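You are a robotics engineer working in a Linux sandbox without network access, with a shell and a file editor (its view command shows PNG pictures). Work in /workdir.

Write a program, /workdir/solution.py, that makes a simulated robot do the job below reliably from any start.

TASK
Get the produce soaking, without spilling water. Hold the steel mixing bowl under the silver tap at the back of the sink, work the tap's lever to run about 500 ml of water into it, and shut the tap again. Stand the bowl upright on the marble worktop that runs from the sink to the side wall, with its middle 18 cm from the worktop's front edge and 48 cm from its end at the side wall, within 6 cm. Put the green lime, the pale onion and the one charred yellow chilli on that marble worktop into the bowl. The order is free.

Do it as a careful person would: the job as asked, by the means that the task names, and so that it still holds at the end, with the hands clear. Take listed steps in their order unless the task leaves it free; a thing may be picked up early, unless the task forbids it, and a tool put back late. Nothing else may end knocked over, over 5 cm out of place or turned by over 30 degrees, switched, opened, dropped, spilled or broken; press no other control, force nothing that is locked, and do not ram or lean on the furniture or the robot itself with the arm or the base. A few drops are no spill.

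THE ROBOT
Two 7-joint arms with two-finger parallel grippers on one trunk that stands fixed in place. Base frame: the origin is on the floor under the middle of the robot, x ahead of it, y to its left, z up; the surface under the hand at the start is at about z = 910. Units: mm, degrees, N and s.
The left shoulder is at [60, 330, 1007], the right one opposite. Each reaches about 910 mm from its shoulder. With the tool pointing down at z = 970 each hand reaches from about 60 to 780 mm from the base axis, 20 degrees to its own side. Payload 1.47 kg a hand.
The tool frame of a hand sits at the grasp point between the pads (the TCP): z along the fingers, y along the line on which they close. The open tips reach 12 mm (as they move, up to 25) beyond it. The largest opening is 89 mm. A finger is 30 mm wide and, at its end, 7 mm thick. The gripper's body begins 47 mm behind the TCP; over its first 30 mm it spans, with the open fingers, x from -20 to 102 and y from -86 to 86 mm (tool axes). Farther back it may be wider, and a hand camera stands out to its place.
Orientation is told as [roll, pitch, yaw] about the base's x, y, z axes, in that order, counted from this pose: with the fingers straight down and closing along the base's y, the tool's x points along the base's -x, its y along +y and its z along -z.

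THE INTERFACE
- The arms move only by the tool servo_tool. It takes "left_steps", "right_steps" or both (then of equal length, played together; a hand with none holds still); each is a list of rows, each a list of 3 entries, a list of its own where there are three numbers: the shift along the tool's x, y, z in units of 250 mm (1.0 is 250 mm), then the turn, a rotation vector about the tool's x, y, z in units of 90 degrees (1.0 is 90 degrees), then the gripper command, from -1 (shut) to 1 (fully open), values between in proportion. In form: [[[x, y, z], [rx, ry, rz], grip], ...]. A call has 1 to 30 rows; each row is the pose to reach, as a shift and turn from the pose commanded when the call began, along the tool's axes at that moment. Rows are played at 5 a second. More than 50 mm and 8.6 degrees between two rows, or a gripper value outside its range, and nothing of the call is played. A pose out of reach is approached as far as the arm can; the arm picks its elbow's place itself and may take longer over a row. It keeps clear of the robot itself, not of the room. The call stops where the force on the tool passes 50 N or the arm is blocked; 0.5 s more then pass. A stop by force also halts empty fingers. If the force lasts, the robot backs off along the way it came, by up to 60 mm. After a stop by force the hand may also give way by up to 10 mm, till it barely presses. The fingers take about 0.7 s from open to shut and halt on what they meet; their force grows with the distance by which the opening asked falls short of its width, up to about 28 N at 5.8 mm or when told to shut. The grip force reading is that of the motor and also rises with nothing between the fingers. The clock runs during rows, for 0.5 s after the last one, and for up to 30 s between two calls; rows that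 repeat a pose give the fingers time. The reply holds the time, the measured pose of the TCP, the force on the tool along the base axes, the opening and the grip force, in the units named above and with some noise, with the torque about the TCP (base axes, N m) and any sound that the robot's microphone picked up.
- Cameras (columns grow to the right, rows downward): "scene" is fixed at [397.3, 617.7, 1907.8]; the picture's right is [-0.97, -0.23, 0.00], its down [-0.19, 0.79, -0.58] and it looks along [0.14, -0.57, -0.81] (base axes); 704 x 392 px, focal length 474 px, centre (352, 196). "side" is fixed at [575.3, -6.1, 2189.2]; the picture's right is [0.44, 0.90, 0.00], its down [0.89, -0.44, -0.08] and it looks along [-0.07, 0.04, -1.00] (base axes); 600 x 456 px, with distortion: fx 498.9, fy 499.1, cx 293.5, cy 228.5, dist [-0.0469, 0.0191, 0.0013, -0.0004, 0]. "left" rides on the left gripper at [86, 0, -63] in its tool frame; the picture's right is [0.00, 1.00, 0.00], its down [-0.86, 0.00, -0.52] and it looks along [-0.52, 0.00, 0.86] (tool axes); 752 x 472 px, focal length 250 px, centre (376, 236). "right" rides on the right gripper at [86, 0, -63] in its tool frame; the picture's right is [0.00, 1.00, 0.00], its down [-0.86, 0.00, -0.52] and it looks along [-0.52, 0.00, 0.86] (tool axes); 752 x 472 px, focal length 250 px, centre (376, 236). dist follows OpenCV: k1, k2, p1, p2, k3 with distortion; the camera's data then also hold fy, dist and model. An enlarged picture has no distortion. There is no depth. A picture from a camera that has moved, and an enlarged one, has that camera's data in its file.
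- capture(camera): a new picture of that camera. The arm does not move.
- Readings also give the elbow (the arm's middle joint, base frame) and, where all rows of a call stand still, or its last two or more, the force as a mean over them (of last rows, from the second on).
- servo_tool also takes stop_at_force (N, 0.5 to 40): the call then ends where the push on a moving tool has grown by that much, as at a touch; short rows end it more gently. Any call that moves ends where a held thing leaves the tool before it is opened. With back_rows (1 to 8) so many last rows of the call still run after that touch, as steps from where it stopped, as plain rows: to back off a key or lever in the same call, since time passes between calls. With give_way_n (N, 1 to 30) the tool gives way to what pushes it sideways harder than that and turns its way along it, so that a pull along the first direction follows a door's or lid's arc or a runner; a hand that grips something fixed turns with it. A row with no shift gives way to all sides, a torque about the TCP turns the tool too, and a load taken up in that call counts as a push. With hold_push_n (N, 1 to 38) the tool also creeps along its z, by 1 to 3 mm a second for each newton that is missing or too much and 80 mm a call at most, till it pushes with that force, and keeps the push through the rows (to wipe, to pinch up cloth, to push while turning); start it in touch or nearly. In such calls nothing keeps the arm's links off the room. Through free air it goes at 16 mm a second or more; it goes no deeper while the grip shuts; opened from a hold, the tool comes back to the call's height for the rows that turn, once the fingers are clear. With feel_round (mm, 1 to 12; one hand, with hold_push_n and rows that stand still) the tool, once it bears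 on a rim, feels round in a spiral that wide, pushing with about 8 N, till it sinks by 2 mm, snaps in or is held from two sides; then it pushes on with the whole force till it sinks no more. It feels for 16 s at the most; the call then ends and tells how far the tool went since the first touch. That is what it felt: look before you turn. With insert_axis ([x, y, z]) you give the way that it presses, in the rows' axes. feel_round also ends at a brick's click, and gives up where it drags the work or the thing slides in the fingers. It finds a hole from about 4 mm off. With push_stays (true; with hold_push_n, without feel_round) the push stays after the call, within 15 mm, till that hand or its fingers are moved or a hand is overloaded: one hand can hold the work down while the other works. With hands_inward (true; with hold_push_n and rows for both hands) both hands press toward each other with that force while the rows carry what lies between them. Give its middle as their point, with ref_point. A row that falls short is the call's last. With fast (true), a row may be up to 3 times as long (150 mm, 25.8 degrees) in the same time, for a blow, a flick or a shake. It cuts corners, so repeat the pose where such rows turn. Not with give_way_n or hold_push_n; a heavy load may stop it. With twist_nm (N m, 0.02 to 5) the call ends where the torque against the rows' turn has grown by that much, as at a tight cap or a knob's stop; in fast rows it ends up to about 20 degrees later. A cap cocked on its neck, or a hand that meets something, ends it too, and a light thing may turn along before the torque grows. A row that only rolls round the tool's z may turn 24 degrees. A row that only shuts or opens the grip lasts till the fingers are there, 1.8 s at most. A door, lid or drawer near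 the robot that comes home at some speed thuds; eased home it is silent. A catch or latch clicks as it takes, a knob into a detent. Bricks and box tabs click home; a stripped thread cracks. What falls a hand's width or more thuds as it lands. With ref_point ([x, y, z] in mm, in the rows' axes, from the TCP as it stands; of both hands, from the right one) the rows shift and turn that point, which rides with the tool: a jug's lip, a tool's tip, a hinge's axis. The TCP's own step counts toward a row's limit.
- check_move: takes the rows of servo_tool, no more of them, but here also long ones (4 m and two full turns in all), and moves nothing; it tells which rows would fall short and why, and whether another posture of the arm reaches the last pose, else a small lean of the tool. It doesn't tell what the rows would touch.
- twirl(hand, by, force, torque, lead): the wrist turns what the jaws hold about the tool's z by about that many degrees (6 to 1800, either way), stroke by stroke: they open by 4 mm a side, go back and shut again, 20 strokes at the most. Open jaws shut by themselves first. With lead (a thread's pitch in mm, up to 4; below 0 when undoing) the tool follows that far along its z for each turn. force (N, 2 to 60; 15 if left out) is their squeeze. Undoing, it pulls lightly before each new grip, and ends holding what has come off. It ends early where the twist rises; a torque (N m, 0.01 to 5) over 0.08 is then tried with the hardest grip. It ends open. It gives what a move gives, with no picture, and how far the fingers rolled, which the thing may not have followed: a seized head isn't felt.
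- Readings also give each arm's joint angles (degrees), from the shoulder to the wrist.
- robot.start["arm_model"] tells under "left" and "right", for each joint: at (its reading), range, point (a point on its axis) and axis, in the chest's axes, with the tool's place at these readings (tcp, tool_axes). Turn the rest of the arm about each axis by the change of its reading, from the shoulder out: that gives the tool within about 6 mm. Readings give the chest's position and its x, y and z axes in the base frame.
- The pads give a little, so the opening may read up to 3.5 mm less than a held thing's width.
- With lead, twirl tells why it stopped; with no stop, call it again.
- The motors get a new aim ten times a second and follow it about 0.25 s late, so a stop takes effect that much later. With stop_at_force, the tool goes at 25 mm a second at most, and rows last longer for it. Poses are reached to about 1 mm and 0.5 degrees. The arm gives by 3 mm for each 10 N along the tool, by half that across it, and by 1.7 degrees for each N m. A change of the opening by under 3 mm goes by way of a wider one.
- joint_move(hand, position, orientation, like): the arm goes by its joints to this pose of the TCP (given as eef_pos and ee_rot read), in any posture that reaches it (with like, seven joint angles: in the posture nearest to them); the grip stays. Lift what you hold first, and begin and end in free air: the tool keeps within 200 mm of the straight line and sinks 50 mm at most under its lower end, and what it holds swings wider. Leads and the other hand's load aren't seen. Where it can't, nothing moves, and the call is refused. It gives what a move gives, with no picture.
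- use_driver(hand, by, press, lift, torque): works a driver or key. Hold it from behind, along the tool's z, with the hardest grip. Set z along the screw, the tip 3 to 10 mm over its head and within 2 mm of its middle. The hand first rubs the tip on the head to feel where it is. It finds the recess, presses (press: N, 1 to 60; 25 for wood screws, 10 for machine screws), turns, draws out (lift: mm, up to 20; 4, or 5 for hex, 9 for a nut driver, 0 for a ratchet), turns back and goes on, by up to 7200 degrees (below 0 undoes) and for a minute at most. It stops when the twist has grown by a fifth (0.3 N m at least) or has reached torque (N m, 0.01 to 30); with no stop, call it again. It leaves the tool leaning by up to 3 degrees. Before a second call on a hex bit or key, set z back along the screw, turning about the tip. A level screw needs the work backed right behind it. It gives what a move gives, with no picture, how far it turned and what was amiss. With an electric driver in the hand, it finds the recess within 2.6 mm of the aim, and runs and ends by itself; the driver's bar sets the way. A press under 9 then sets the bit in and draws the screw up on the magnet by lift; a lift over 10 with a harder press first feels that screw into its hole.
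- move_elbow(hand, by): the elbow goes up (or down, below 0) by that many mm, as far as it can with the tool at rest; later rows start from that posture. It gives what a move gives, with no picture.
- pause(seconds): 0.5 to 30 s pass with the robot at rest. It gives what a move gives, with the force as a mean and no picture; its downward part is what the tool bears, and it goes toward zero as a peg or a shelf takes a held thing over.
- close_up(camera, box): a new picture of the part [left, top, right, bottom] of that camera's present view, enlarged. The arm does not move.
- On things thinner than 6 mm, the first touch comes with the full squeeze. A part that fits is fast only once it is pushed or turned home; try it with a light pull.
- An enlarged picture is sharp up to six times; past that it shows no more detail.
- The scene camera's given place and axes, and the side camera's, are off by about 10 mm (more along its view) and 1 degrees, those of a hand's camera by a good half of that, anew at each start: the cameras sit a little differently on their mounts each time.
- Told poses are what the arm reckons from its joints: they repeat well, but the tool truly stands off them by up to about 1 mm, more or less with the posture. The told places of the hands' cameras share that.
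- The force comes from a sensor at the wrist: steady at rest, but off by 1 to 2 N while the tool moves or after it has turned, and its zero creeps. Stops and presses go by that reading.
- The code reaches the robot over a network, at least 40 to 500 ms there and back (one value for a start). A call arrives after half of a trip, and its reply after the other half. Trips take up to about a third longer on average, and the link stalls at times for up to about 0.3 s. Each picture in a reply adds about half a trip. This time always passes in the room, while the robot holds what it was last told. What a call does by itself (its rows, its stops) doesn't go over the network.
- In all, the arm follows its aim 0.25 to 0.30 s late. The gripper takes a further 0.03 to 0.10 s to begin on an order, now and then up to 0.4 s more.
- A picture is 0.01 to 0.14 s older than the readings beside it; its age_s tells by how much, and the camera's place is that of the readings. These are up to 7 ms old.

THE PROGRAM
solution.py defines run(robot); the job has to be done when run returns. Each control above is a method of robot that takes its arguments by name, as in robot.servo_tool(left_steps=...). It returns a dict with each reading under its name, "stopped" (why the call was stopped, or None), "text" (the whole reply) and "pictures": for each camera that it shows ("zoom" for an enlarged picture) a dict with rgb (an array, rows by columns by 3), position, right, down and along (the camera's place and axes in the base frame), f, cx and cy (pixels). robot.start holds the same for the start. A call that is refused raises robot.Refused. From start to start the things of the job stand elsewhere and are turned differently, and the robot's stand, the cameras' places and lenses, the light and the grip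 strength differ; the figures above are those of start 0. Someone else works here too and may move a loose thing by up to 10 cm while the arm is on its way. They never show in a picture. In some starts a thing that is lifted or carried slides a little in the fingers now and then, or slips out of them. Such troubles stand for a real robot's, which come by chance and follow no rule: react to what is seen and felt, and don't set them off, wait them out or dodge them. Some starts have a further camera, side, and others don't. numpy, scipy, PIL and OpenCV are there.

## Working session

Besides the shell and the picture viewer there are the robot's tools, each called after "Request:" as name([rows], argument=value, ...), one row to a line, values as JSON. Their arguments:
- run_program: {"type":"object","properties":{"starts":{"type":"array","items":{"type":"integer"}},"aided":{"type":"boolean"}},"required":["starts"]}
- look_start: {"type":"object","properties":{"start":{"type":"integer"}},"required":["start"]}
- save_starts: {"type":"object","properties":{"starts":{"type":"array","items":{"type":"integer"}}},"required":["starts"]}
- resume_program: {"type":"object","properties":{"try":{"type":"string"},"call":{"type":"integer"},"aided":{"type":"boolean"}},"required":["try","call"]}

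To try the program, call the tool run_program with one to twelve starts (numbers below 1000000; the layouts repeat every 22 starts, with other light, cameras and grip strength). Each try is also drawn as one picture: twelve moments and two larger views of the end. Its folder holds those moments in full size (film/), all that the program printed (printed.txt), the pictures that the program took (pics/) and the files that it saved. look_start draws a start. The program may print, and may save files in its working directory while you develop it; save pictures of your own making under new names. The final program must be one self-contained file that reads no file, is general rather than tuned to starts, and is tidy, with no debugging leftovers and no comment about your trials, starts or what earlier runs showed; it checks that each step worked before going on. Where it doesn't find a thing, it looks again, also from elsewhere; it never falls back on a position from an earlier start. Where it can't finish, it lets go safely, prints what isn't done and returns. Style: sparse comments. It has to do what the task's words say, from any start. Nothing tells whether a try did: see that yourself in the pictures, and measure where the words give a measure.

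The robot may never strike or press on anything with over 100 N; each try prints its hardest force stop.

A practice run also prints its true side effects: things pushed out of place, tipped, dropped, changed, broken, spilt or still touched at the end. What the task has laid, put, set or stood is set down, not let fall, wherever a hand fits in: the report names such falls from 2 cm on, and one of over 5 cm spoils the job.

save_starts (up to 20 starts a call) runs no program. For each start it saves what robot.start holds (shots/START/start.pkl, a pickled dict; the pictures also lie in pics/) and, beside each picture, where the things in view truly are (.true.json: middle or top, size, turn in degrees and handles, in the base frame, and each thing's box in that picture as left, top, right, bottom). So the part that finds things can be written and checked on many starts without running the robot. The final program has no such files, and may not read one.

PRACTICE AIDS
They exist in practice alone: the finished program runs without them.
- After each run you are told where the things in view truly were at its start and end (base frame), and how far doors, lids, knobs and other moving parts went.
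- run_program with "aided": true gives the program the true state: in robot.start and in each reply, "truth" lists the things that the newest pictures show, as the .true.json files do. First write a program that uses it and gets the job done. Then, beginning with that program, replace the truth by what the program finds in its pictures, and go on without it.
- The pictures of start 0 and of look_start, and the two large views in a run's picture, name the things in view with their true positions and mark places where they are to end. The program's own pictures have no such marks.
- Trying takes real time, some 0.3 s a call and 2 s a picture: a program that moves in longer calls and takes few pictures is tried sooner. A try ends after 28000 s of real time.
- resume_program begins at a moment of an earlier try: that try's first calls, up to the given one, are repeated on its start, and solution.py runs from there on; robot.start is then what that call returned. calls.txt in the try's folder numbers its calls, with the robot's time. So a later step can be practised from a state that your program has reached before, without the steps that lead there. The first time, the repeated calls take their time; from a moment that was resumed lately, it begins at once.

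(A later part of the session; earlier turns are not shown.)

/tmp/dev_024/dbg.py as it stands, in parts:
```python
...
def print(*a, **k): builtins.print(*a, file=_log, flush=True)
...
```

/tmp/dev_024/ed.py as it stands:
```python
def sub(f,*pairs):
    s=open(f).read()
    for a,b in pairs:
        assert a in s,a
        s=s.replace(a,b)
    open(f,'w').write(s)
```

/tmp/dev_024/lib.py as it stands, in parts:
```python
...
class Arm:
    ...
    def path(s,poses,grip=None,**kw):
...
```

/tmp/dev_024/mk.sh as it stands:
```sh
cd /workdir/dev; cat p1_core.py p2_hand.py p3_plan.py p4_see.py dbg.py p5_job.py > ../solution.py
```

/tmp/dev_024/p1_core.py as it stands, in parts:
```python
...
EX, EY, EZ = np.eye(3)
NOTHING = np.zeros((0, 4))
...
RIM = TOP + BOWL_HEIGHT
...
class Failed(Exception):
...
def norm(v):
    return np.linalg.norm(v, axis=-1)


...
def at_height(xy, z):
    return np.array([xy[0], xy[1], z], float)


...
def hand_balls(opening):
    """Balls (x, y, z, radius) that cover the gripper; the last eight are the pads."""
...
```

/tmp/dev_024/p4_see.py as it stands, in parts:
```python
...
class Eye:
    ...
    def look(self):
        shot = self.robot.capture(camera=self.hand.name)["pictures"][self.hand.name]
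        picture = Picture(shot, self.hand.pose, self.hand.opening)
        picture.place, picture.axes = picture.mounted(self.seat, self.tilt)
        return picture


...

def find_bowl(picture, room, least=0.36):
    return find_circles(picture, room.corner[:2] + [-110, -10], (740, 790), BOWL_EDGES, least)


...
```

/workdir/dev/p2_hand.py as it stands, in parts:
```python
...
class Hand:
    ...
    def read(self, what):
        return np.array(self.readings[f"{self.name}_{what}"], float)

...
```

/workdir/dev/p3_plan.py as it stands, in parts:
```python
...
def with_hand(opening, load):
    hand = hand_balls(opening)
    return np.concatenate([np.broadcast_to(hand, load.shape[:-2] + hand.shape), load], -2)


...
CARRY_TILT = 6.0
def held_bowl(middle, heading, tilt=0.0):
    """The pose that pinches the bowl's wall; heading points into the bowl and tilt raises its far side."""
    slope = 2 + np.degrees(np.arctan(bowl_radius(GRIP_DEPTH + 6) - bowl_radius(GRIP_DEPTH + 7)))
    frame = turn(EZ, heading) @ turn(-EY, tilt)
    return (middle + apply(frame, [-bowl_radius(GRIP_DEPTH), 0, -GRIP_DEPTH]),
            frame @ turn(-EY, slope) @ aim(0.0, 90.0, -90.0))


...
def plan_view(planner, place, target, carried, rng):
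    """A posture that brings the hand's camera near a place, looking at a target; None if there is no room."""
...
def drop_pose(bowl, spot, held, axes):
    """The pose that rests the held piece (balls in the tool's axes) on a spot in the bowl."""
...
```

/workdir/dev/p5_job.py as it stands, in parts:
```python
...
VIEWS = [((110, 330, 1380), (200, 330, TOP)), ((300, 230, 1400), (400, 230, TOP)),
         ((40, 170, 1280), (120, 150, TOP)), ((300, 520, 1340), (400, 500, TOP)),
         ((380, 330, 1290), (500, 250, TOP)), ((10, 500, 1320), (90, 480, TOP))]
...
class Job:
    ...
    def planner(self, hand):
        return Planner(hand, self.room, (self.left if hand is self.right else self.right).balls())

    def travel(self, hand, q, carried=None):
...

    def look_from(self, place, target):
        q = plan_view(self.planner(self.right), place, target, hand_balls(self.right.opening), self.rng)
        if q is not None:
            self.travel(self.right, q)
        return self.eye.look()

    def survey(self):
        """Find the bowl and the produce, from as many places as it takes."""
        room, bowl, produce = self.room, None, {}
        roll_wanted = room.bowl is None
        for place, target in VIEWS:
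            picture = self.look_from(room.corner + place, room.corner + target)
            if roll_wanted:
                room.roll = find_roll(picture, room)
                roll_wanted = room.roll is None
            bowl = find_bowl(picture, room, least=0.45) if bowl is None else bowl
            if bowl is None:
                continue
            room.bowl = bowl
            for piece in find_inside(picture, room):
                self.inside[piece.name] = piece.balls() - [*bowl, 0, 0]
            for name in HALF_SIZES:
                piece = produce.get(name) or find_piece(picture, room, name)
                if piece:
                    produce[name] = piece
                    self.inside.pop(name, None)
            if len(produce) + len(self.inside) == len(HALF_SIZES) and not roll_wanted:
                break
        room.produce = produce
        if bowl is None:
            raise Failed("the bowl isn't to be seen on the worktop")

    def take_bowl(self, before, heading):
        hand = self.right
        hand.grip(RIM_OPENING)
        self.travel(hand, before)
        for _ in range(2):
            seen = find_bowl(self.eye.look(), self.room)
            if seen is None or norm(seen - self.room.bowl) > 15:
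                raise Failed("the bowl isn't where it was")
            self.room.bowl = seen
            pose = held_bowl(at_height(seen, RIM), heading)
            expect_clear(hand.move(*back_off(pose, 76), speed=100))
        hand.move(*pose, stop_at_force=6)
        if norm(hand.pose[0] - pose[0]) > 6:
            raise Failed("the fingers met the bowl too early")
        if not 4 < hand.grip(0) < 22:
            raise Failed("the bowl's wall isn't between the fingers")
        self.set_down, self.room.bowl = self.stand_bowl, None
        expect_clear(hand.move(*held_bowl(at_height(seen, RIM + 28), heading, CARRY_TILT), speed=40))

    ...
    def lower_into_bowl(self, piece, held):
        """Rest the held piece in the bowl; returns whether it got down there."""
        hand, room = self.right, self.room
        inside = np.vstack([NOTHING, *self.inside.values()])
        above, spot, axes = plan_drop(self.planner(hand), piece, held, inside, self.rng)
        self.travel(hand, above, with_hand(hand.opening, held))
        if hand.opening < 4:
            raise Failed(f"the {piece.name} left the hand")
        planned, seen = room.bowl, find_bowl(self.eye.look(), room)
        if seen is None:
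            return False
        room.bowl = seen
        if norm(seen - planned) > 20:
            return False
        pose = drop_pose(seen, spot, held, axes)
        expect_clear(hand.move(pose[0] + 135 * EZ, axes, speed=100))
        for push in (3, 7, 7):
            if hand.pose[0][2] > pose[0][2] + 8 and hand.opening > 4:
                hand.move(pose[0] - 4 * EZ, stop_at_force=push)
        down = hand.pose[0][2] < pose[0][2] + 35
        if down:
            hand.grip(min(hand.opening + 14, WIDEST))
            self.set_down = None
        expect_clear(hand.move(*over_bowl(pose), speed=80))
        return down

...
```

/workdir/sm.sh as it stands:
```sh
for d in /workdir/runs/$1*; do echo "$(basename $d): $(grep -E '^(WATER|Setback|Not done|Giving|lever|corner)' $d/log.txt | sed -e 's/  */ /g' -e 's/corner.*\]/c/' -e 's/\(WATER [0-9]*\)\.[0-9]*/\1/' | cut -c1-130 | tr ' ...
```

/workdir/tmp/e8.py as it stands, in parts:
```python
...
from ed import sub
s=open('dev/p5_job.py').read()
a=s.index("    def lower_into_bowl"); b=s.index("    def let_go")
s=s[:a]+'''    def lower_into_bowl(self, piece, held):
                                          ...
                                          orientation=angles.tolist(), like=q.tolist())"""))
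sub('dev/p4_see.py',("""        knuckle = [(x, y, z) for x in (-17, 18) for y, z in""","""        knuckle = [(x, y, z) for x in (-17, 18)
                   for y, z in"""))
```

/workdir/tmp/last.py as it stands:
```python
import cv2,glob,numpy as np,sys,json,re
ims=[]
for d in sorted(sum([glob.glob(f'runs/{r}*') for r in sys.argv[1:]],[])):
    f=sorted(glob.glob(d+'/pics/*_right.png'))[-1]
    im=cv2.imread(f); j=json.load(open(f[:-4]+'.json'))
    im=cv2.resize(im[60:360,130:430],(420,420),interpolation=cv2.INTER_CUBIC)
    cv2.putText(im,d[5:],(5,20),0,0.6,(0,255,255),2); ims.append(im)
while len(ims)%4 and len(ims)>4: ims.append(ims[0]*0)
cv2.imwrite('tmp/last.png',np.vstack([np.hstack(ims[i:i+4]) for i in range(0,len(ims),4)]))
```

View /workdir/runs/027_start562605/pics/154_right.png

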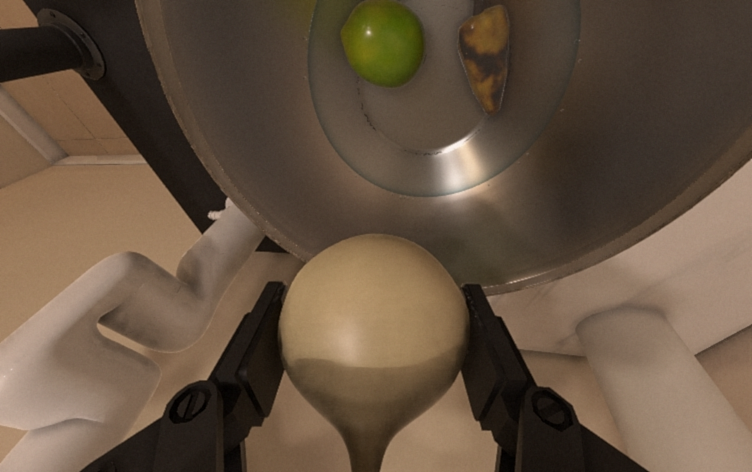

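```bash
cd /workdir && cat > tmp/b1.py <<'E'
import re,glob,numpy as np
S=[];T=[];U=[]
for f in sorted(glob.glob('runs/02[01467]*/log.txt')):
    L=open(f).read().split('\n'); mode=None; prev=None
    for l in L:
        if l.startswith(('drop','view','fill')): mode=l.split()[0:2]
        if l.startswith('circles 122'):
            xy=np.array(re.search(r'\[(.*)\]',l)[1].split(),float); s=float(l.split()[-1])
            if mode[0]=='drop': S.append((s,mode[1],round(np.linalg.norm(xy-prev)),f[5:-8]))
            elif mode[0]=='fill': T.append(s)
            else: prev=xy; U.append(s)
print(sorted(S)[:30]); print(sorted(T)[:20]); print(sorted(U)[:20]); print(max(s[2] for s in S))
E
python3 tmp/b1.py
```

```text
[(0.25, 'onion', 3, '027_start562605'), (0.29, 'onion', 3, '027_start562605'), (0.32, 'onion', 4, '027_start562605'), (0.33, 'lime', 3, '020_start43'), (0.33, 'onion', 3, '027_start562605'), (0.33, 'onion', 3, '027_start562605'), (0.33, 'onion', 4, '027_start562605'), (0.34, 'onion', 4, '021_start23456'), (0.34, 'onion', 4, '027_start562605'), (0.34, 'onion', 5, '021_start8120'), (0.35, 'onion', 2, '027_start562605'), (0.35, 'onion', 3, '027_start562605'), (0.35, 'onion', 3, '027_start562605'), (0.35, 'onion', 4, '027_start562605'), (0.36, 'lime', 2, '027_start642459'), (0.36, 'onion', 2, '021_start6789'), (0.37, 'onion', 1, '021_start23456'), (0.37, 'onion', 1, '021_start5555'), (0.37, 'onion', 2, '027_start562605'), (0.38, 'onion', 4, '021_start8120'), (0.38, 'onion', 4, '027_start589576'), (0.39, 'onion', 1, '020_start43'), (0.39, 'onion', 1, '027_start104821'), (0.39, 'onion', 3, '026_start420012'), (0.39, 'onion', 4, '024_start345678'), (0.39, 'onion', 5, '024_start750016'), (0.4, 'lime', 3, '027_start562605'), (0.4, 'onion', 2, '027_start263622'), (0.4, 'onion',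 4, '024_start970034'), (0.4, 'onion', 5, '024_start123456')]
[0.42, 0.43, 0.43, 0.44, 0.44, 0.45, 0.45, 0.46, 0.47, 0.47, 0.47, 0.47, 0.48, 0.48, 0.49, 0.49, 0.49, 0.5, 0.5, 0.5]
[0.59, 0.61, 0.62, 0.62, 0.65, 0.65, 0.66, 0.66, 0.67, 0.67, 0.68, 0.68, 0.69, 0.69, 0.69, 0.69, 0.7, 0.7, 0.7, 0.71]
6
```

```bash
cd /workdir && python3 - <<'E'
import sys; sys.path.insert(0,'dev')
from ed import sub
sub('dev/p5_job.py',
("""    def look_from(self, place, target):
        q = plan_view(self.planner(self.right), place, target, hand_balls(self.right.opening), self.rng)
        if q is not None:
            self.travel(self.right, q)
        return self.eye.look()
""","""    def views(self, held=NOTHING):
        carried = with_hand(self.right.opening, held)
        for view in VIEWS:
            q = plan_view(self.planner(self.right), *self.room.corner + view, carried, self.rng)
            if q is not None:
                self.travel(self.right, q, carried)
            yield self.eye.look()
"""),
("""        for place, target in VIEWS:
            picture = self.look_from(room.corner + place, room.corner + target)
""","""        for picture in self.views():
"""),
("find_bowl(picture, room, least=0.45) if","find_bowl(picture, room) if"),
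("""    def take_bowl(self""","""    def bowl_stayed(self):
        \"\"\"Check the bowl's place from near by, where little of its rim is in view.\"\"\"
        seen = find_bowl(self.eye.look(), self.room, least=0.15)
        if seen is None or norm(seen - self.room.bowl) > 15:
            return False
        self.room.bowl = seen
        return True

    def seek_bowl(self, held):
        for picture in self.views(held):
            seen = find_bowl(picture, self.room)
            if seen is not None:
                return seen
        raise Failed("the bowl isn't to be seen on the worktop")

    def take_bowl(self"""),
("""            seen = find_bowl(self.eye.look(), self.room)
            if seen is None or norm(seen - self.room.bowl) > 15:
                raise Failed("the bowl isn't where it was")
            self.room.bowl = seen
            pose = held_bowl(at_height(seen, RIM), heading)
""","""            if not self.bowl_stayed():
                raise Failed("the bowl isn't where it was")
            middle = at_height(self.room.bowl, RIM)
            pose = held_bowl(middle, heading)
"""),
("held_bowl(at_height(seen, RIM + 28), heading, CARRY_TILT)","held_bowl(middle + 28 * EZ, heading, CARRY_TILT)"),
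("""        planned, seen = room.bowl, find_bowl(self.eye.look(), room)
        if seen is None:
            return False
        room.bowl = seen
        if norm(seen - planned) > 20:
            return False
        pose = drop_pose(seen, spot, held, axes)
""","""        if not self.bowl_stayed():
            room.bowl = self.seek_bowl(held)
            return False
        pose = drop_pose(room.bowl, spot, held, axes)
"""))
sub('dev/p4_see.py',("least=0.36","least=0.45"))
E
bash dev/mk.sh; python3 tmp/last.py 027; python3 tmp/ring.py 027; cat dev/inj.py; grep -c " ok " tmp/fa.txt; grep -v " ok " tmp/fa.txt | cut -c1-900
```

```text
027_start104821 504 F 513 T 495 dryT 345 arm 189 open 12.8 15.2 [np.float64(86.9), np.float64(87.8), np.float64(89.2), np.float64(92.0)]
027_start183771 497 F 511 T 503 dryT 334 arm 179 open 14.8 17.7 [np.float64(86.7), np.float64(87.7), np.float64(89.6), np.float64(92.5)]
027_start201172 503 F 489 T 495 dryT 336 arm 177 open 11.9 15.2 [np.float64(87.0), np.float64(88.0), np.float64(90.9), np.float64(92.9)]
027_start231207 526 F 524 T 501 dryT 348 arm 196 open 13.1 15.4 [np.float64(86.8), np.float64(88.1), np.float64(91.6), np.float64(92.4)]
027_start263622 513 F 518 T 508 dryT 331 arm 182 open 14.0 16.4 [np.float64(87.0), np.float64(88.2), np.float64(92.6), np.float64(93.4)]
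027_start404064 493 F 537 T 482 dryT 335 arm 185 open 12.5 15.1 [np.float64(86.2), np.float64(87.0), np.float64(88.8), np.float64(91.6)]
027_start562605 487 F 464 T 475 dryT 339 arm 179 open 14.0 16.0 [np.float64(86.6), np.float64(87.8), np.float64(89.5), np.float64(89.1), np.float64(89.3), np.float64(92.6)]
027_start589576 497 F 502 T 477 dryT 340 arm 180 open 14.8 17.5 [np.float64(86.3), np.float64(87.6), np.float64(89.4), np.float64(92.5)]
027_start642459 493 F 488 T 486 dryT 335 arm 184 open 15.2 17.6 [np.float64(86.3), np.float64(87.6), np.float64(88.6), np.float64(91.5)]
027_start891333 495 F 509 T 463 dryT 351 arm 182 open 14.8 17.8 [np.float64(86.4), np.float64(87.4), np.float64(90.1), np.float64(92.1)]
027_start892018 501 F 508 T 493 dryT 345 arm 179 open 14.0 16.8 [np.float64(86.8), np.float64(88.4), np.float64(89.6), np.float64(92.2)]
[[1.0, -0.13, 0.49], [-0.13, 1.0, 0.51], [0.49, 0.51, 1.0]] [18.7  0.4 10.4] [505.7  86.5 500.8]
-400.6722729456478 86.50056023094297 -147.53201689284333
55.16036771314202 86.47121558556074 17.622017619236146


_n = Counter()
def once(key, k=1):
    _n[key] += 1
    return _n[key] <= k
_fc = find_corner
def find_corner(p, s):
    r = _fc(p, s)
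    return None if once('corner', 3) else r
_ns = Job.next_step
_goal = GOAL.copy()
def next_step(s):
    k = len(s.inside)
    GOAL[:] = _goal + ([70, -30] if not s.water else [-50, 20] if k < 3 else [0, 0])
    return _ns(s)
Job.next_step = next_step
_pd = plan_drop
def plan_drop(planner, piece, *a):
    if once('drop'): 
        r = _pd(planner, piece, *a); J[0].travel(planner.hand, r[0], with_hand(planner.hand.opening, a[0])); raise Failed('INJECTED put back')
    if once('slip' + piece.name):
        print('INJECTED slip', piece.name); planner.hand.grip(WIDEST); planner.hand.grip(0)
    return _pd(planner, piece, *a)
J = []
_w = Job.work
def work(s):
    J.append(s); _w(s)
Job.work = work
33
```

View /workdir/tmp/last.png

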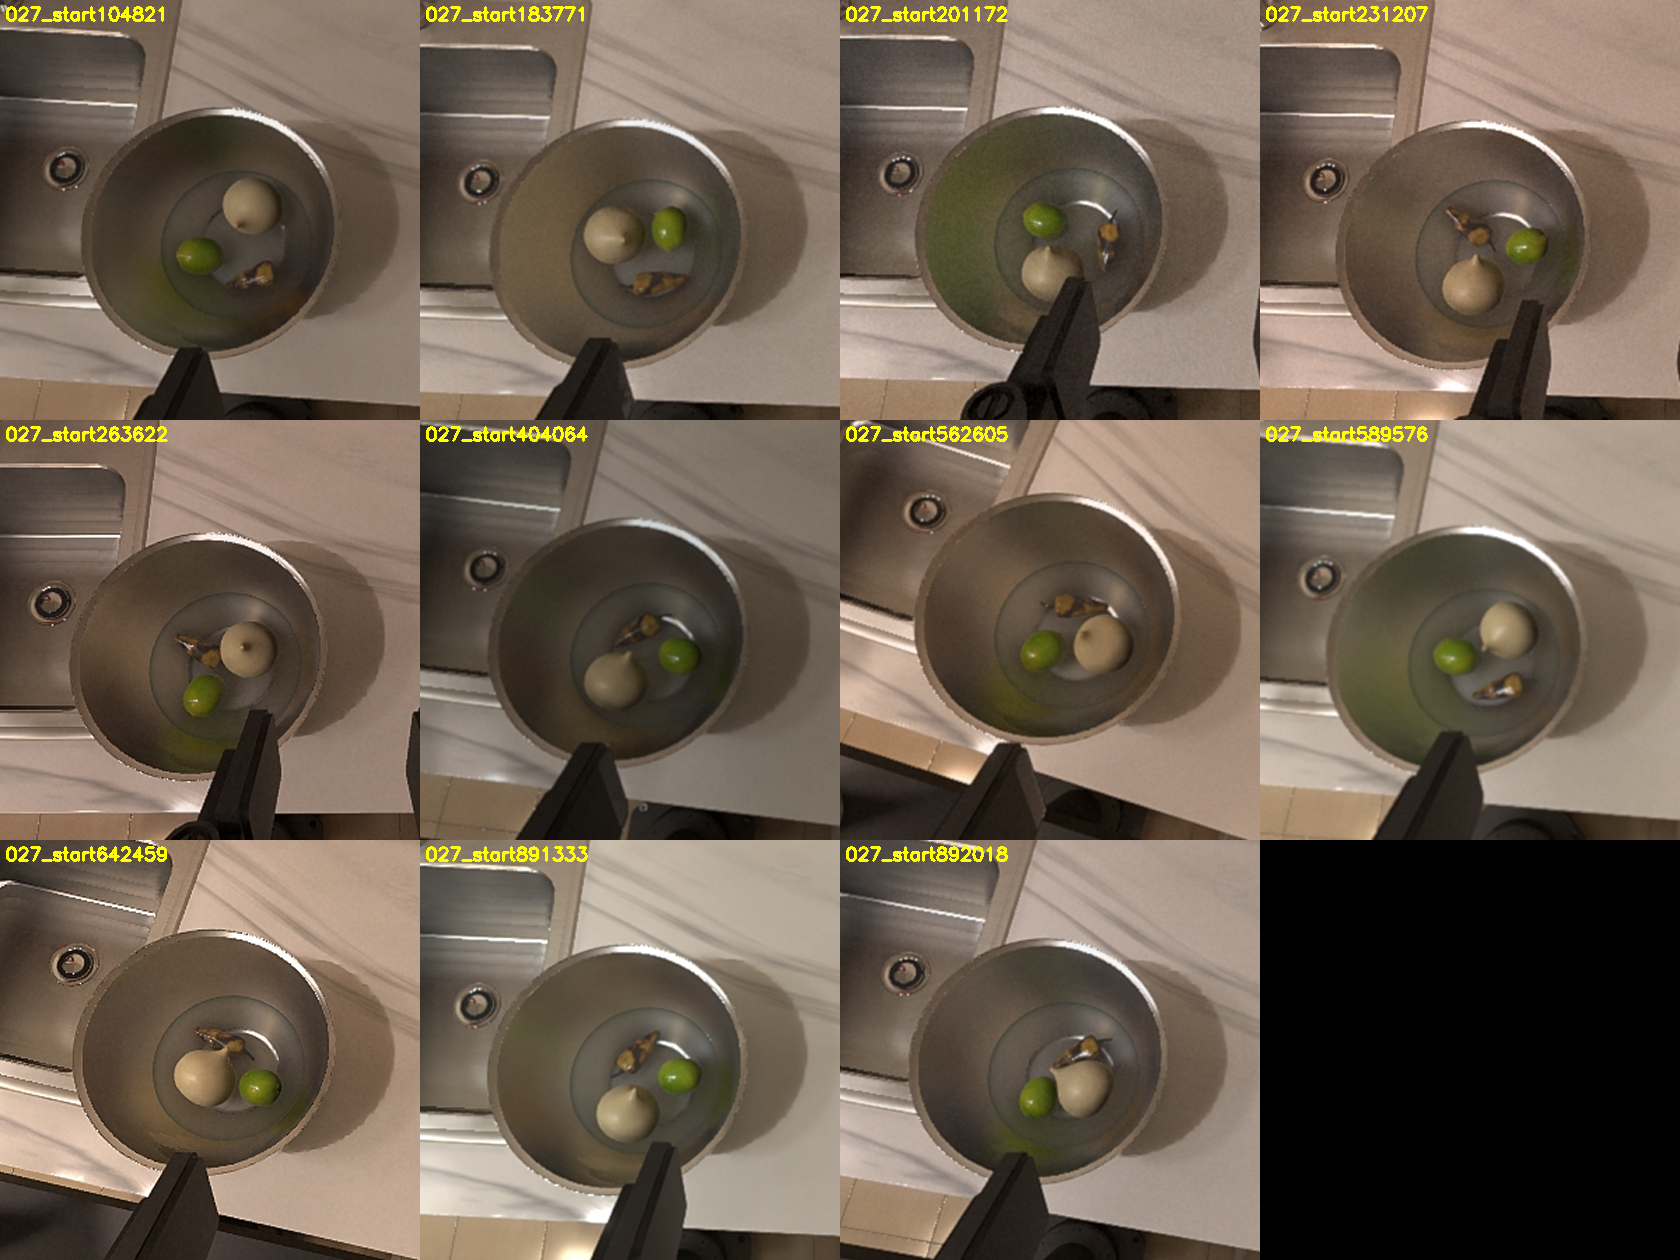

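Request:
run_program(starts=[191753,3654,8773,303082,311769,240232,241120,418214,453321,287856,778555])

```text
start 191753: the program ran to its end; ended at 315 s after 132 calls; force stops 0; side effects: none; picture: runs/028_start191753/film.png
truly, at the start (base frame, mm): steel mixing bowl middle [573.0, -246.0, 972.0], turned -92.0 degrees; sink unit worktop top [685.0, -320.0, 910.0], turned -90.0 degrees; roasted chilli middle [534.0, -562.0, 920.0], turned 76.0 degrees; lime middle [699.0, -491.0, 934.0]; onion middle [886.0, -274.0, 949.0], turned 88.0 degrees
truly, at the end (base frame, mm): steel mixing bowl middle [559.0, -149.0, 972.0], turned -79.0 degrees; sink unit worktop top [685.0, -320.0, 910.0], turned -90.0 degrees; roasted chilli middle [586.0, -113.0, 924.0], turned 151.0 degrees; lime middle [515.0, -142.0, 939.0]; onion middle [566.0, -158.0, 947.0], turned -170.0 degrees
truly, parts that move: tap lever turns from 0 (shut) to 40 (open) degrees: 0 at the start, 0 to 14.8 on the way, -0 at the end; tap spout turns from 0 (shut) to 60 (open) degrees: 0 at the start, 0 to 0 on the way, 0 at the end

start 3654: the program ran to its end; ended at 302 s after 122 calls; force stops 0; side effects: none; picture: runs/028_start3654/film.png
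truly, at the start (base frame, mm): steel mixing bowl middle [592.0, -130.0, 972.0], turned -90.0 degrees; sink unit worktop top [685.0, -320.0, 910.0], turned -90.0 degrees; roasted chilli middle [461.0, -337.0, 920.0], turned -17.0 degrees; lime middle [821.0, -212.0, 934.0]; onion middle [793.0, -332.0, 949.0], turned 94.0 degrees
truly, at the end (base frame, mm): steel mixing bowl middle [561.0, -147.0, 972.0], turned -93.0 degrees; sink unit worktop top [685.0, -320.0, 910.0], turned -90.0 degrees; roasted chilli middle [519.0, -159.0, 924.0], turned 99.0 degrees; lime middle [589.0, -182.0, 939.0]; onion middle [582.0, -115.0, 956.0], turned -57.0 degrees; sponge middle [580.0, 600.0, 926.0]
truly, parts that move: tap lever turns from 0 (shut) to 40 (open) degrees: 0 at the start, 0 to 15.8 on the way, -0 at the end; tap spout turns from 0 (shut) to 60 (open) degrees: 0 at the start, 0 to 0 on the way, 0 at the end; sink unit cupboard door turns from 0 (shut) to 94 (open) degrees: 0 at the start, 0 to 0 on the way, 0 at the end

start 8773: the program ran to its end; ended at 293 s after 135 calls; force stops 0; side effects: none; picture: runs/028_start8773/film.png
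truly, at the start (base frame, mm): steel mixing bowl middle [586.0, -80.0, 972.0], turned -90.0 degrees; sink unit worktop top [685.0, -269.0, 910.0], turned -90.0 degrees; roasted chilli middle [477.0, -372.0, 920.0], turned 87.0 degrees; lime middle [671.0, -466.0, 934.0]; onion middle [779.0, -274.0, 949.0], turned 155.0 degrees
truly, at the end (base frame, mm): steel mixing bowl middle [549.0, -94.0, 972.0], turned -93.0 degrees; sink unit worktop top [685.0, -269.0, 910.0], turned -90.0 degrees; roasted chilli middle [512.0, -104.0, 926.0], turned 125.0 degrees; lime middle [577.0, -109.0, 938.0]; onion middle [534.0, -57.0, 956.0], turned 59.0 degrees; sponge middle [580.0, 650.0, 926.0]
truly, parts that move: tap lever turns from 0 (shut) to 40 (open) degrees: 0 at the start, 0 to 14.7 on the way, 0 at the end; tap spout turns from 0 (shut) to 60 (open) degrees: 0 at the start, 0 to 0 on the way, 0 at the end

start 303082: the program ran to its end; ended at 247 s after 123 calls; force stops 0; side effects: none; picture: runs/028_start303082/film.png
truly, at the start (base frame, mm): steel mixing bowl middle [443.0, -113.0, 972.0], turned -71.0 degrees; sink unit worktop top [635.0, -269.0, 910.0], turned -90.0 degrees; roasted chilli middle [520.0, -510.0, 920.0], turned -61.0 degrees; lime middle [713.0, -385.0, 934.0]; onion middle [655.0, -495.0, 949.0], turned 61.0 degrees
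truly, at the end (base frame, mm): steel mixing bowl middle [507.0, -86.0, 972.0], turned -52.0 degrees; sink unit worktop top [635.0, -269.0, 910.0], turned -90.0 degrees; roasted chilli middle [527.0, -49.0, 926.0], turned -14.0 degrees; lime middle [467.0, -89.0, 938.0]; onion middle [525.0, -119.0, 955.0], turned 117.0 degrees; sponge middle [530.0, 650.0, 926.0]; tap spout middle [797.0, 318.0, 1182.0], turned to 0.0 degrees (shut 0.0, open 60.0)
truly, parts that move: tap spout turns from 0 (shut) to 60 (open) degrees: 0 at the start, 0 to 0 on the way, 0 at the end; tap lever turns from 0 (shut) to 40 (open) degrees: 0 at the start, 0 to 15.2 on the way, 0 at the end

start 311769: the program ran to its end; ended at 258 s after 123 calls; force stops 0; side effects: none; picture: runs/028_start311769/film.png
truly, at the start (base frame, mm): steel mixing bowl middle [531.0, -212.0, 972.0], turned -8.0 degrees; sink unit worktop top [635.0, -320.0, 910.0], turned -90.0 degrees; roasted chilli middle [486.0, -532.0, 920.0], turned 79.0 degrees; lime middle [642.0, -534.0, 934.0]; onion middle [847.0, -400.0, 949.0], turned -64.0 degrees; tap spout middle [797.0, 268.0, 1182.0], turned to 0.0 degrees (shut 0.0, open 60.0)
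truly, at the end (base frame, mm): steel mixing bowl middle [505.0, -146.0, 972.0], turned -5.0 degrees; sink unit worktop top [635.0, -320.0, 910.0], turned -90.0 degrees; lime middle [472.0, -113.0, 940.0]; onion middle [541.0, -137.0, 955.0], turned -43.0 degrees; sponge middle [530.0, 600.0, 926.0]
truly, parts that move: tap spout turns from 0 (shut) to 60 (open) degrees: 0 at the start, 0 to 0 on the way, 0 at the end; tap lever turns from 0 (shut) to 40 (open) degrees: 0 at the start, 0 to 14.1 on the way, -0 at the end

start 240232: the program ran to its end; ended at 255 s after 125 calls; force stops 0; side effects: none; picture: runs/028_start240232/film.png
truly, at the start (base frame, mm): steel mixing bowl middle [566.0, -94.0, 972.0], turned -93.0 degrees; sink unit worktop top [635.0, -270.0, 910.0], turned -90.0 degrees; roasted chilli middle [409.0, -383.0, 920.0], turned 166.0 degrees; lime middle [639.0, -435.0, 934.0]; onion middle [624.0, -530.0, 949.0], turned -99.0 degrees; tap spout middle [797.0, 318.0, 1182.0], turned to 0.0 degrees (shut 0.0, open 60.0)
truly, at the end (base frame, mm): steel mixing bowl middle [502.0, -92.0, 972.0], turned -94.0 degrees; sink unit worktop top [635.0, -270.0, 910.0], turned -90.0 degrees; roasted chilli middle [479.0, -120.0, 924.0], turned 146.0 degrees; lime middle [547.0, -89.0, 939.0]; onion middle [487.0, -67.0, 953.0], turned 105.0 degrees; sponge middle [530.0, 650.0, 926.0]; tap spout middle [797.0, 318.0, 1182.0], turned to 0.0 degrees (shut 0.0, open 60.0)
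truly, parts that move: tap spout turns from 0 (shut) to 60 (open) degrees: 0 at the start, 0 to 0 on the way, 0 at the end; tap lever turns from 0 (shut) to 40 (open) degrees: 0 at the start, 0 to 15.2 on the way, 0 at the end

start 241120: the program ran to its end; ended at 252 s after 122 calls; force stops 0; side effects: none; picture: runs/028_start241120/film.png
truly, at the start (base frame, mm): steel mixing bowl middle [541.0, -62.0, 972.0], turned 8.0 degrees; sink unit worktop top [585.0, -270.0, 910.0], turned -90.0 degrees; roasted chilli middle [355.0, -305.0, 920.0], turned 103.0 degrees; lime middle [686.0, -413.0, 934.0]; onion middle [708.0, -298.0, 949.0], turned 102.0 degrees; tap spout middle [747.0, 318.0, 1182.0], turned to 0.0 degrees (shut 0.0, open 60.0)
truly, at the end (base frame, mm): steel mixing bowl middle [458.0, -88.0, 972.0], turned 36.0 degrees; sink unit worktop top [585.0, -270.0, 910.0], turned -90.0 degrees; roasted chilli middle [490.0, -112.0, 924.0], turned -129.0 degrees; lime middle [470.0, -47.0, 938.0]; onion middle [425.0, -106.0, 955.0], turned 98.0 degrees; sponge middle [480.0, 650.0, 926.0]; tap spout middle [747.0, 318.0, 1182.0], turned to 0.0 degrees (shut 0.0, open 60.0); dish soap block middle [650.0, 655.0, 928.0], turned -90.0 degrees; soap dish middle [650.0, 655.0, 918.0], turned -90.0 degrees
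truly, parts that move: tap spout turns from 0 (shut) to 60 (open) degrees: 0 at the start, 0 to 0 on the way, 0 at the end; tap lever turns from 0 (shut) to 40 (open) degrees: 0 at the start, 0 to 14.3 on the way, 0 at the end; sink unit cupboard door turns from 0 (shut) to 94 (open) degrees: 0 at the start, 0 to 0 on the way, 0 at the end

start 418214: the program ran to its end; ended at 263 s after 129 calls; force stops 0; side effects: none; picture: runs/028_start418214/film.png
truly, at the start (base frame, mm): steel mixing bowl middle [488.0, -30.0, 972.0], turned -179.0 degrees; sink unit worktop top [635.0, -220.0, 910.0], turned -90.0 degrees; roasted chilli middle [455.0, -276.0, 920.0], turned -44.0 degrees; lime middle [430.0, -411.0, 934.0]; onion middle [556.0, -382.0, 949.0], turned -3.0 degrees
truly, at the end (base frame, mm): steel mixing bowl middle [504.0, -39.0, 972.0], turned -158.0 degrees; sink unit worktop top [635.0, -220.0, 910.0], turned -90.0 degrees; lime middle [478.0, -75.0, 940.0]; onion middle [491.0, -6.0, 954.0], turned -98.0 degrees; sponge middle [530.0, 700.0, 926.0]; tap spout middle [797.0, 368.0, 1182.0], turned to 0.0 degrees (shut 0.0, open 60.0)
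truly, parts that move: tap spout turns from 0 (shut) to 60 (open) degrees: 0 at the start, 0 to 0 on the way, 0 at the end; tap lever turns from 0 (shut) to 40 (open) degrees: 0 at the start, 0 to 14.6 on the way, -0 at the end

start 453321: the program ran to its end; ended at 299 s after 148 calls; force stops 0; side effects: none; picture: runs/028_start453321/film.png
truly, at the start (base frame, mm): steel mixing bowl middle [531.0, -80.0, 972.0], turned -90.0 degrees; sink unit worktop top [635.0, -269.0, 910.0], turned -90.0 degrees; roasted chilli middle [354.0, -337.0, 920.0], turned 100.0 degrees; lime middle [568.0, -327.0, 934.0]; onion middle [797.0, -150.0, 949.0], turned 135.0 degrees
truly, at the end (base frame, mm): steel mixing bowl middle [507.0, -94.0, 972.0], turned -72.0 degrees; sink unit worktop top [635.0, -269.0, 910.0], turned -90.0 degrees; lime middle [461.0, -84.0, 941.0]; onion middle [527.0, -129.0, 956.0], turned -124.0 degrees; sponge middle [530.0, 650.0, 926.0]; tap spout middle [797.0, 318.0, 1182.0], turned to 0.0 degrees (shut 0.0, open 60.0)
truly, parts that move: tap spout turns from 0 (shut) to 60 (open) degrees: 0 at the start, 0 to 0 on the way, 0 at the end; tap lever turns from 0 (shut) to 40 (open) degrees: 0 at the start, 0 to 13.6 on the way, -0 at the end; sink unit cupboard door turns from 0 (shut) to 94 (open) degrees: 0 at the start, 0 to 0 on the way, 0 at the end

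start 287856: the program ran to its end; ended at 318 s after 136 calls; force stops 0; side effects: none; picture: runs/028_start287856/film.png
truly, at the start (base frame, mm): steel mixing bowl middle [696.0, -155.0, 972.0], turned -13.0 degrees; sink unit worktop top [635.0, -319.0, 910.0], turned -90.0 degrees; roasted chilli middle [366.0, -554.0, 920.0], turned 135.0 degrees; lime middle [447.0, -361.0, 934.0]; onion middle [646.0, -461.0, 949.0], turned 125.0 degrees; tap spout middle [797.0, 268.0, 1182.0], turned to 0.0 degrees (shut 0.0, open 60.0)
truly, at the end (base frame, mm): steel mixing bowl middle [508.0, -144.0, 972.0], turned -17.0 degrees; sink unit worktop top [635.0, -319.0, 910.0], turned -90.0 degrees; roasted chilli middle [471.0, -126.0, 924.0], turned 57.0 degrees; lime middle [504.0, -185.0, 938.0]; onion middle [534.0, -117.0, 956.0], turned 113.0 degrees; sponge middle [530.0, 600.0, 926.0]
truly, parts that move: tap spout turns from 0 (shut) to 60 (open) degrees: 0 at the start, 0 to 0 on the way, 0 at the end; tap lever turns from 0 (shut) to 40 (open) degrees: 0 at the start, 0 to 14.5 on the way, -0 at the end

start 778555: the program ran to its end; ended at 262 s after 140 calls; force stops 0; side effects: none; picture: runs/028_start778555/film.png
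truly, at the start (base frame, mm): steel mixing bowl middle [594.0, -80.0, 972.0], turned -90.0 degrees; sink unit worktop top [685.0, -270.0, 910.0], turned -90.0 degrees; roasted chilli middle [421.0, -476.0, 920.0], turned -76.0 degrees; lime middle [487.0, -273.0, 934.0]; onion middle [552.0, -369.0, 949.0], turned 51.0 degrees
truly, at the end (base frame, mm): steel mixing bowl middle [554.0, -87.0, 972.0], turned -96.0 degrees; sink unit worktop top [685.0, -270.0, 910.0], turned -90.0 degrees; lime middle [524.0, -55.0, 939.0]; onion middle [588.0, -64.0, 955.0], turned 90.0 degrees; sponge middle [580.0, 650.0, 926.0]
truly, parts that move: tap lever turns from 0 (shut) to 40 (open) degrees: 0 at the start, 0 to 15 on the way, -0 at the end; tap spout turns from 0 (shut) to 60 (open) degrees: 0 at the start, 0 to 0 on the way, 0 at the end
```

```bash
cd /workdir; bash sm.sh 028; grep -c " ok " tmp/fa.txt; grep -v " ok " tmp/fa.txt | cut -c1-900; grep -o "Setback: [^;]*" tmp/fa.txt | sort | uniq -c; python3 tmp/last.py 028
```

```text
028_start191753: c 0.73;Setback: the bowl isn't where it was;lever [ 0.5 -2. 0. ] 0.88;WATER 494;lever [0.8 1.2 0. ] 0.88;
028_start240232: c 0.68;lever [-0.5 0.8 0. ] 0.94;WATER 500;lever [ 0. -0.8 0. ] 0.92;
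028_start241120: c 0.71;lever [0.2 0.5 0. ] 0.98;WATER 510;lever [ 0. -0.2 0. ] 0.98;
028_start287856: c 0.72;lever [-0.2 1.2 0. ] 0.91;WATER 518;lever [-0.2 -0.5 0. ] 0.93;
028_start303082: c 0.68;lever [ 1.8 -0.8 0. ] 0.94;WATER 505;lever [0. 0. 0.] 0.93;
028_start311769: c 0.71;lever [1. 1.5 0. ] 0.92;WATER 497;lever [-0.5 -1. 0. ] 0.93;
028_start3654: c 0.68;lever [ 2.2 -0.2 0. ] 0.98;WATER 487;lever [-0.2 0. 0. ] 0.98;
028_start418214: c 0.74;lever [ 0.2 -2.8 0. ] 1.0;WATER 514;lever [-0.2 0. 0. ] 1.0;
028_start453321: c 0.7;lever [-0.2 -2. 0. ] 0.95;WATER 507;lever [-0.2 0.8 0. ] 0.96;
028_start778555: c 0.7;lever [ 0.2 -0.8 0. ] 1.0;WATER 505;lever [-0.2 0. 0. ] 0.99;
028_start8773: c 0.71;Setback: the bowl isn't where it was;lever [-0.8 -0.8 0. ] 0.98;WATER 499;lever [-0.8 0. 0. ] 0.97;
50
      6 Setback: the bowl isn't where it was
     15 Setback: the chilli left the hand
      5 Setback: the lime left the hand
     10 Setback: the onion left the hand
```

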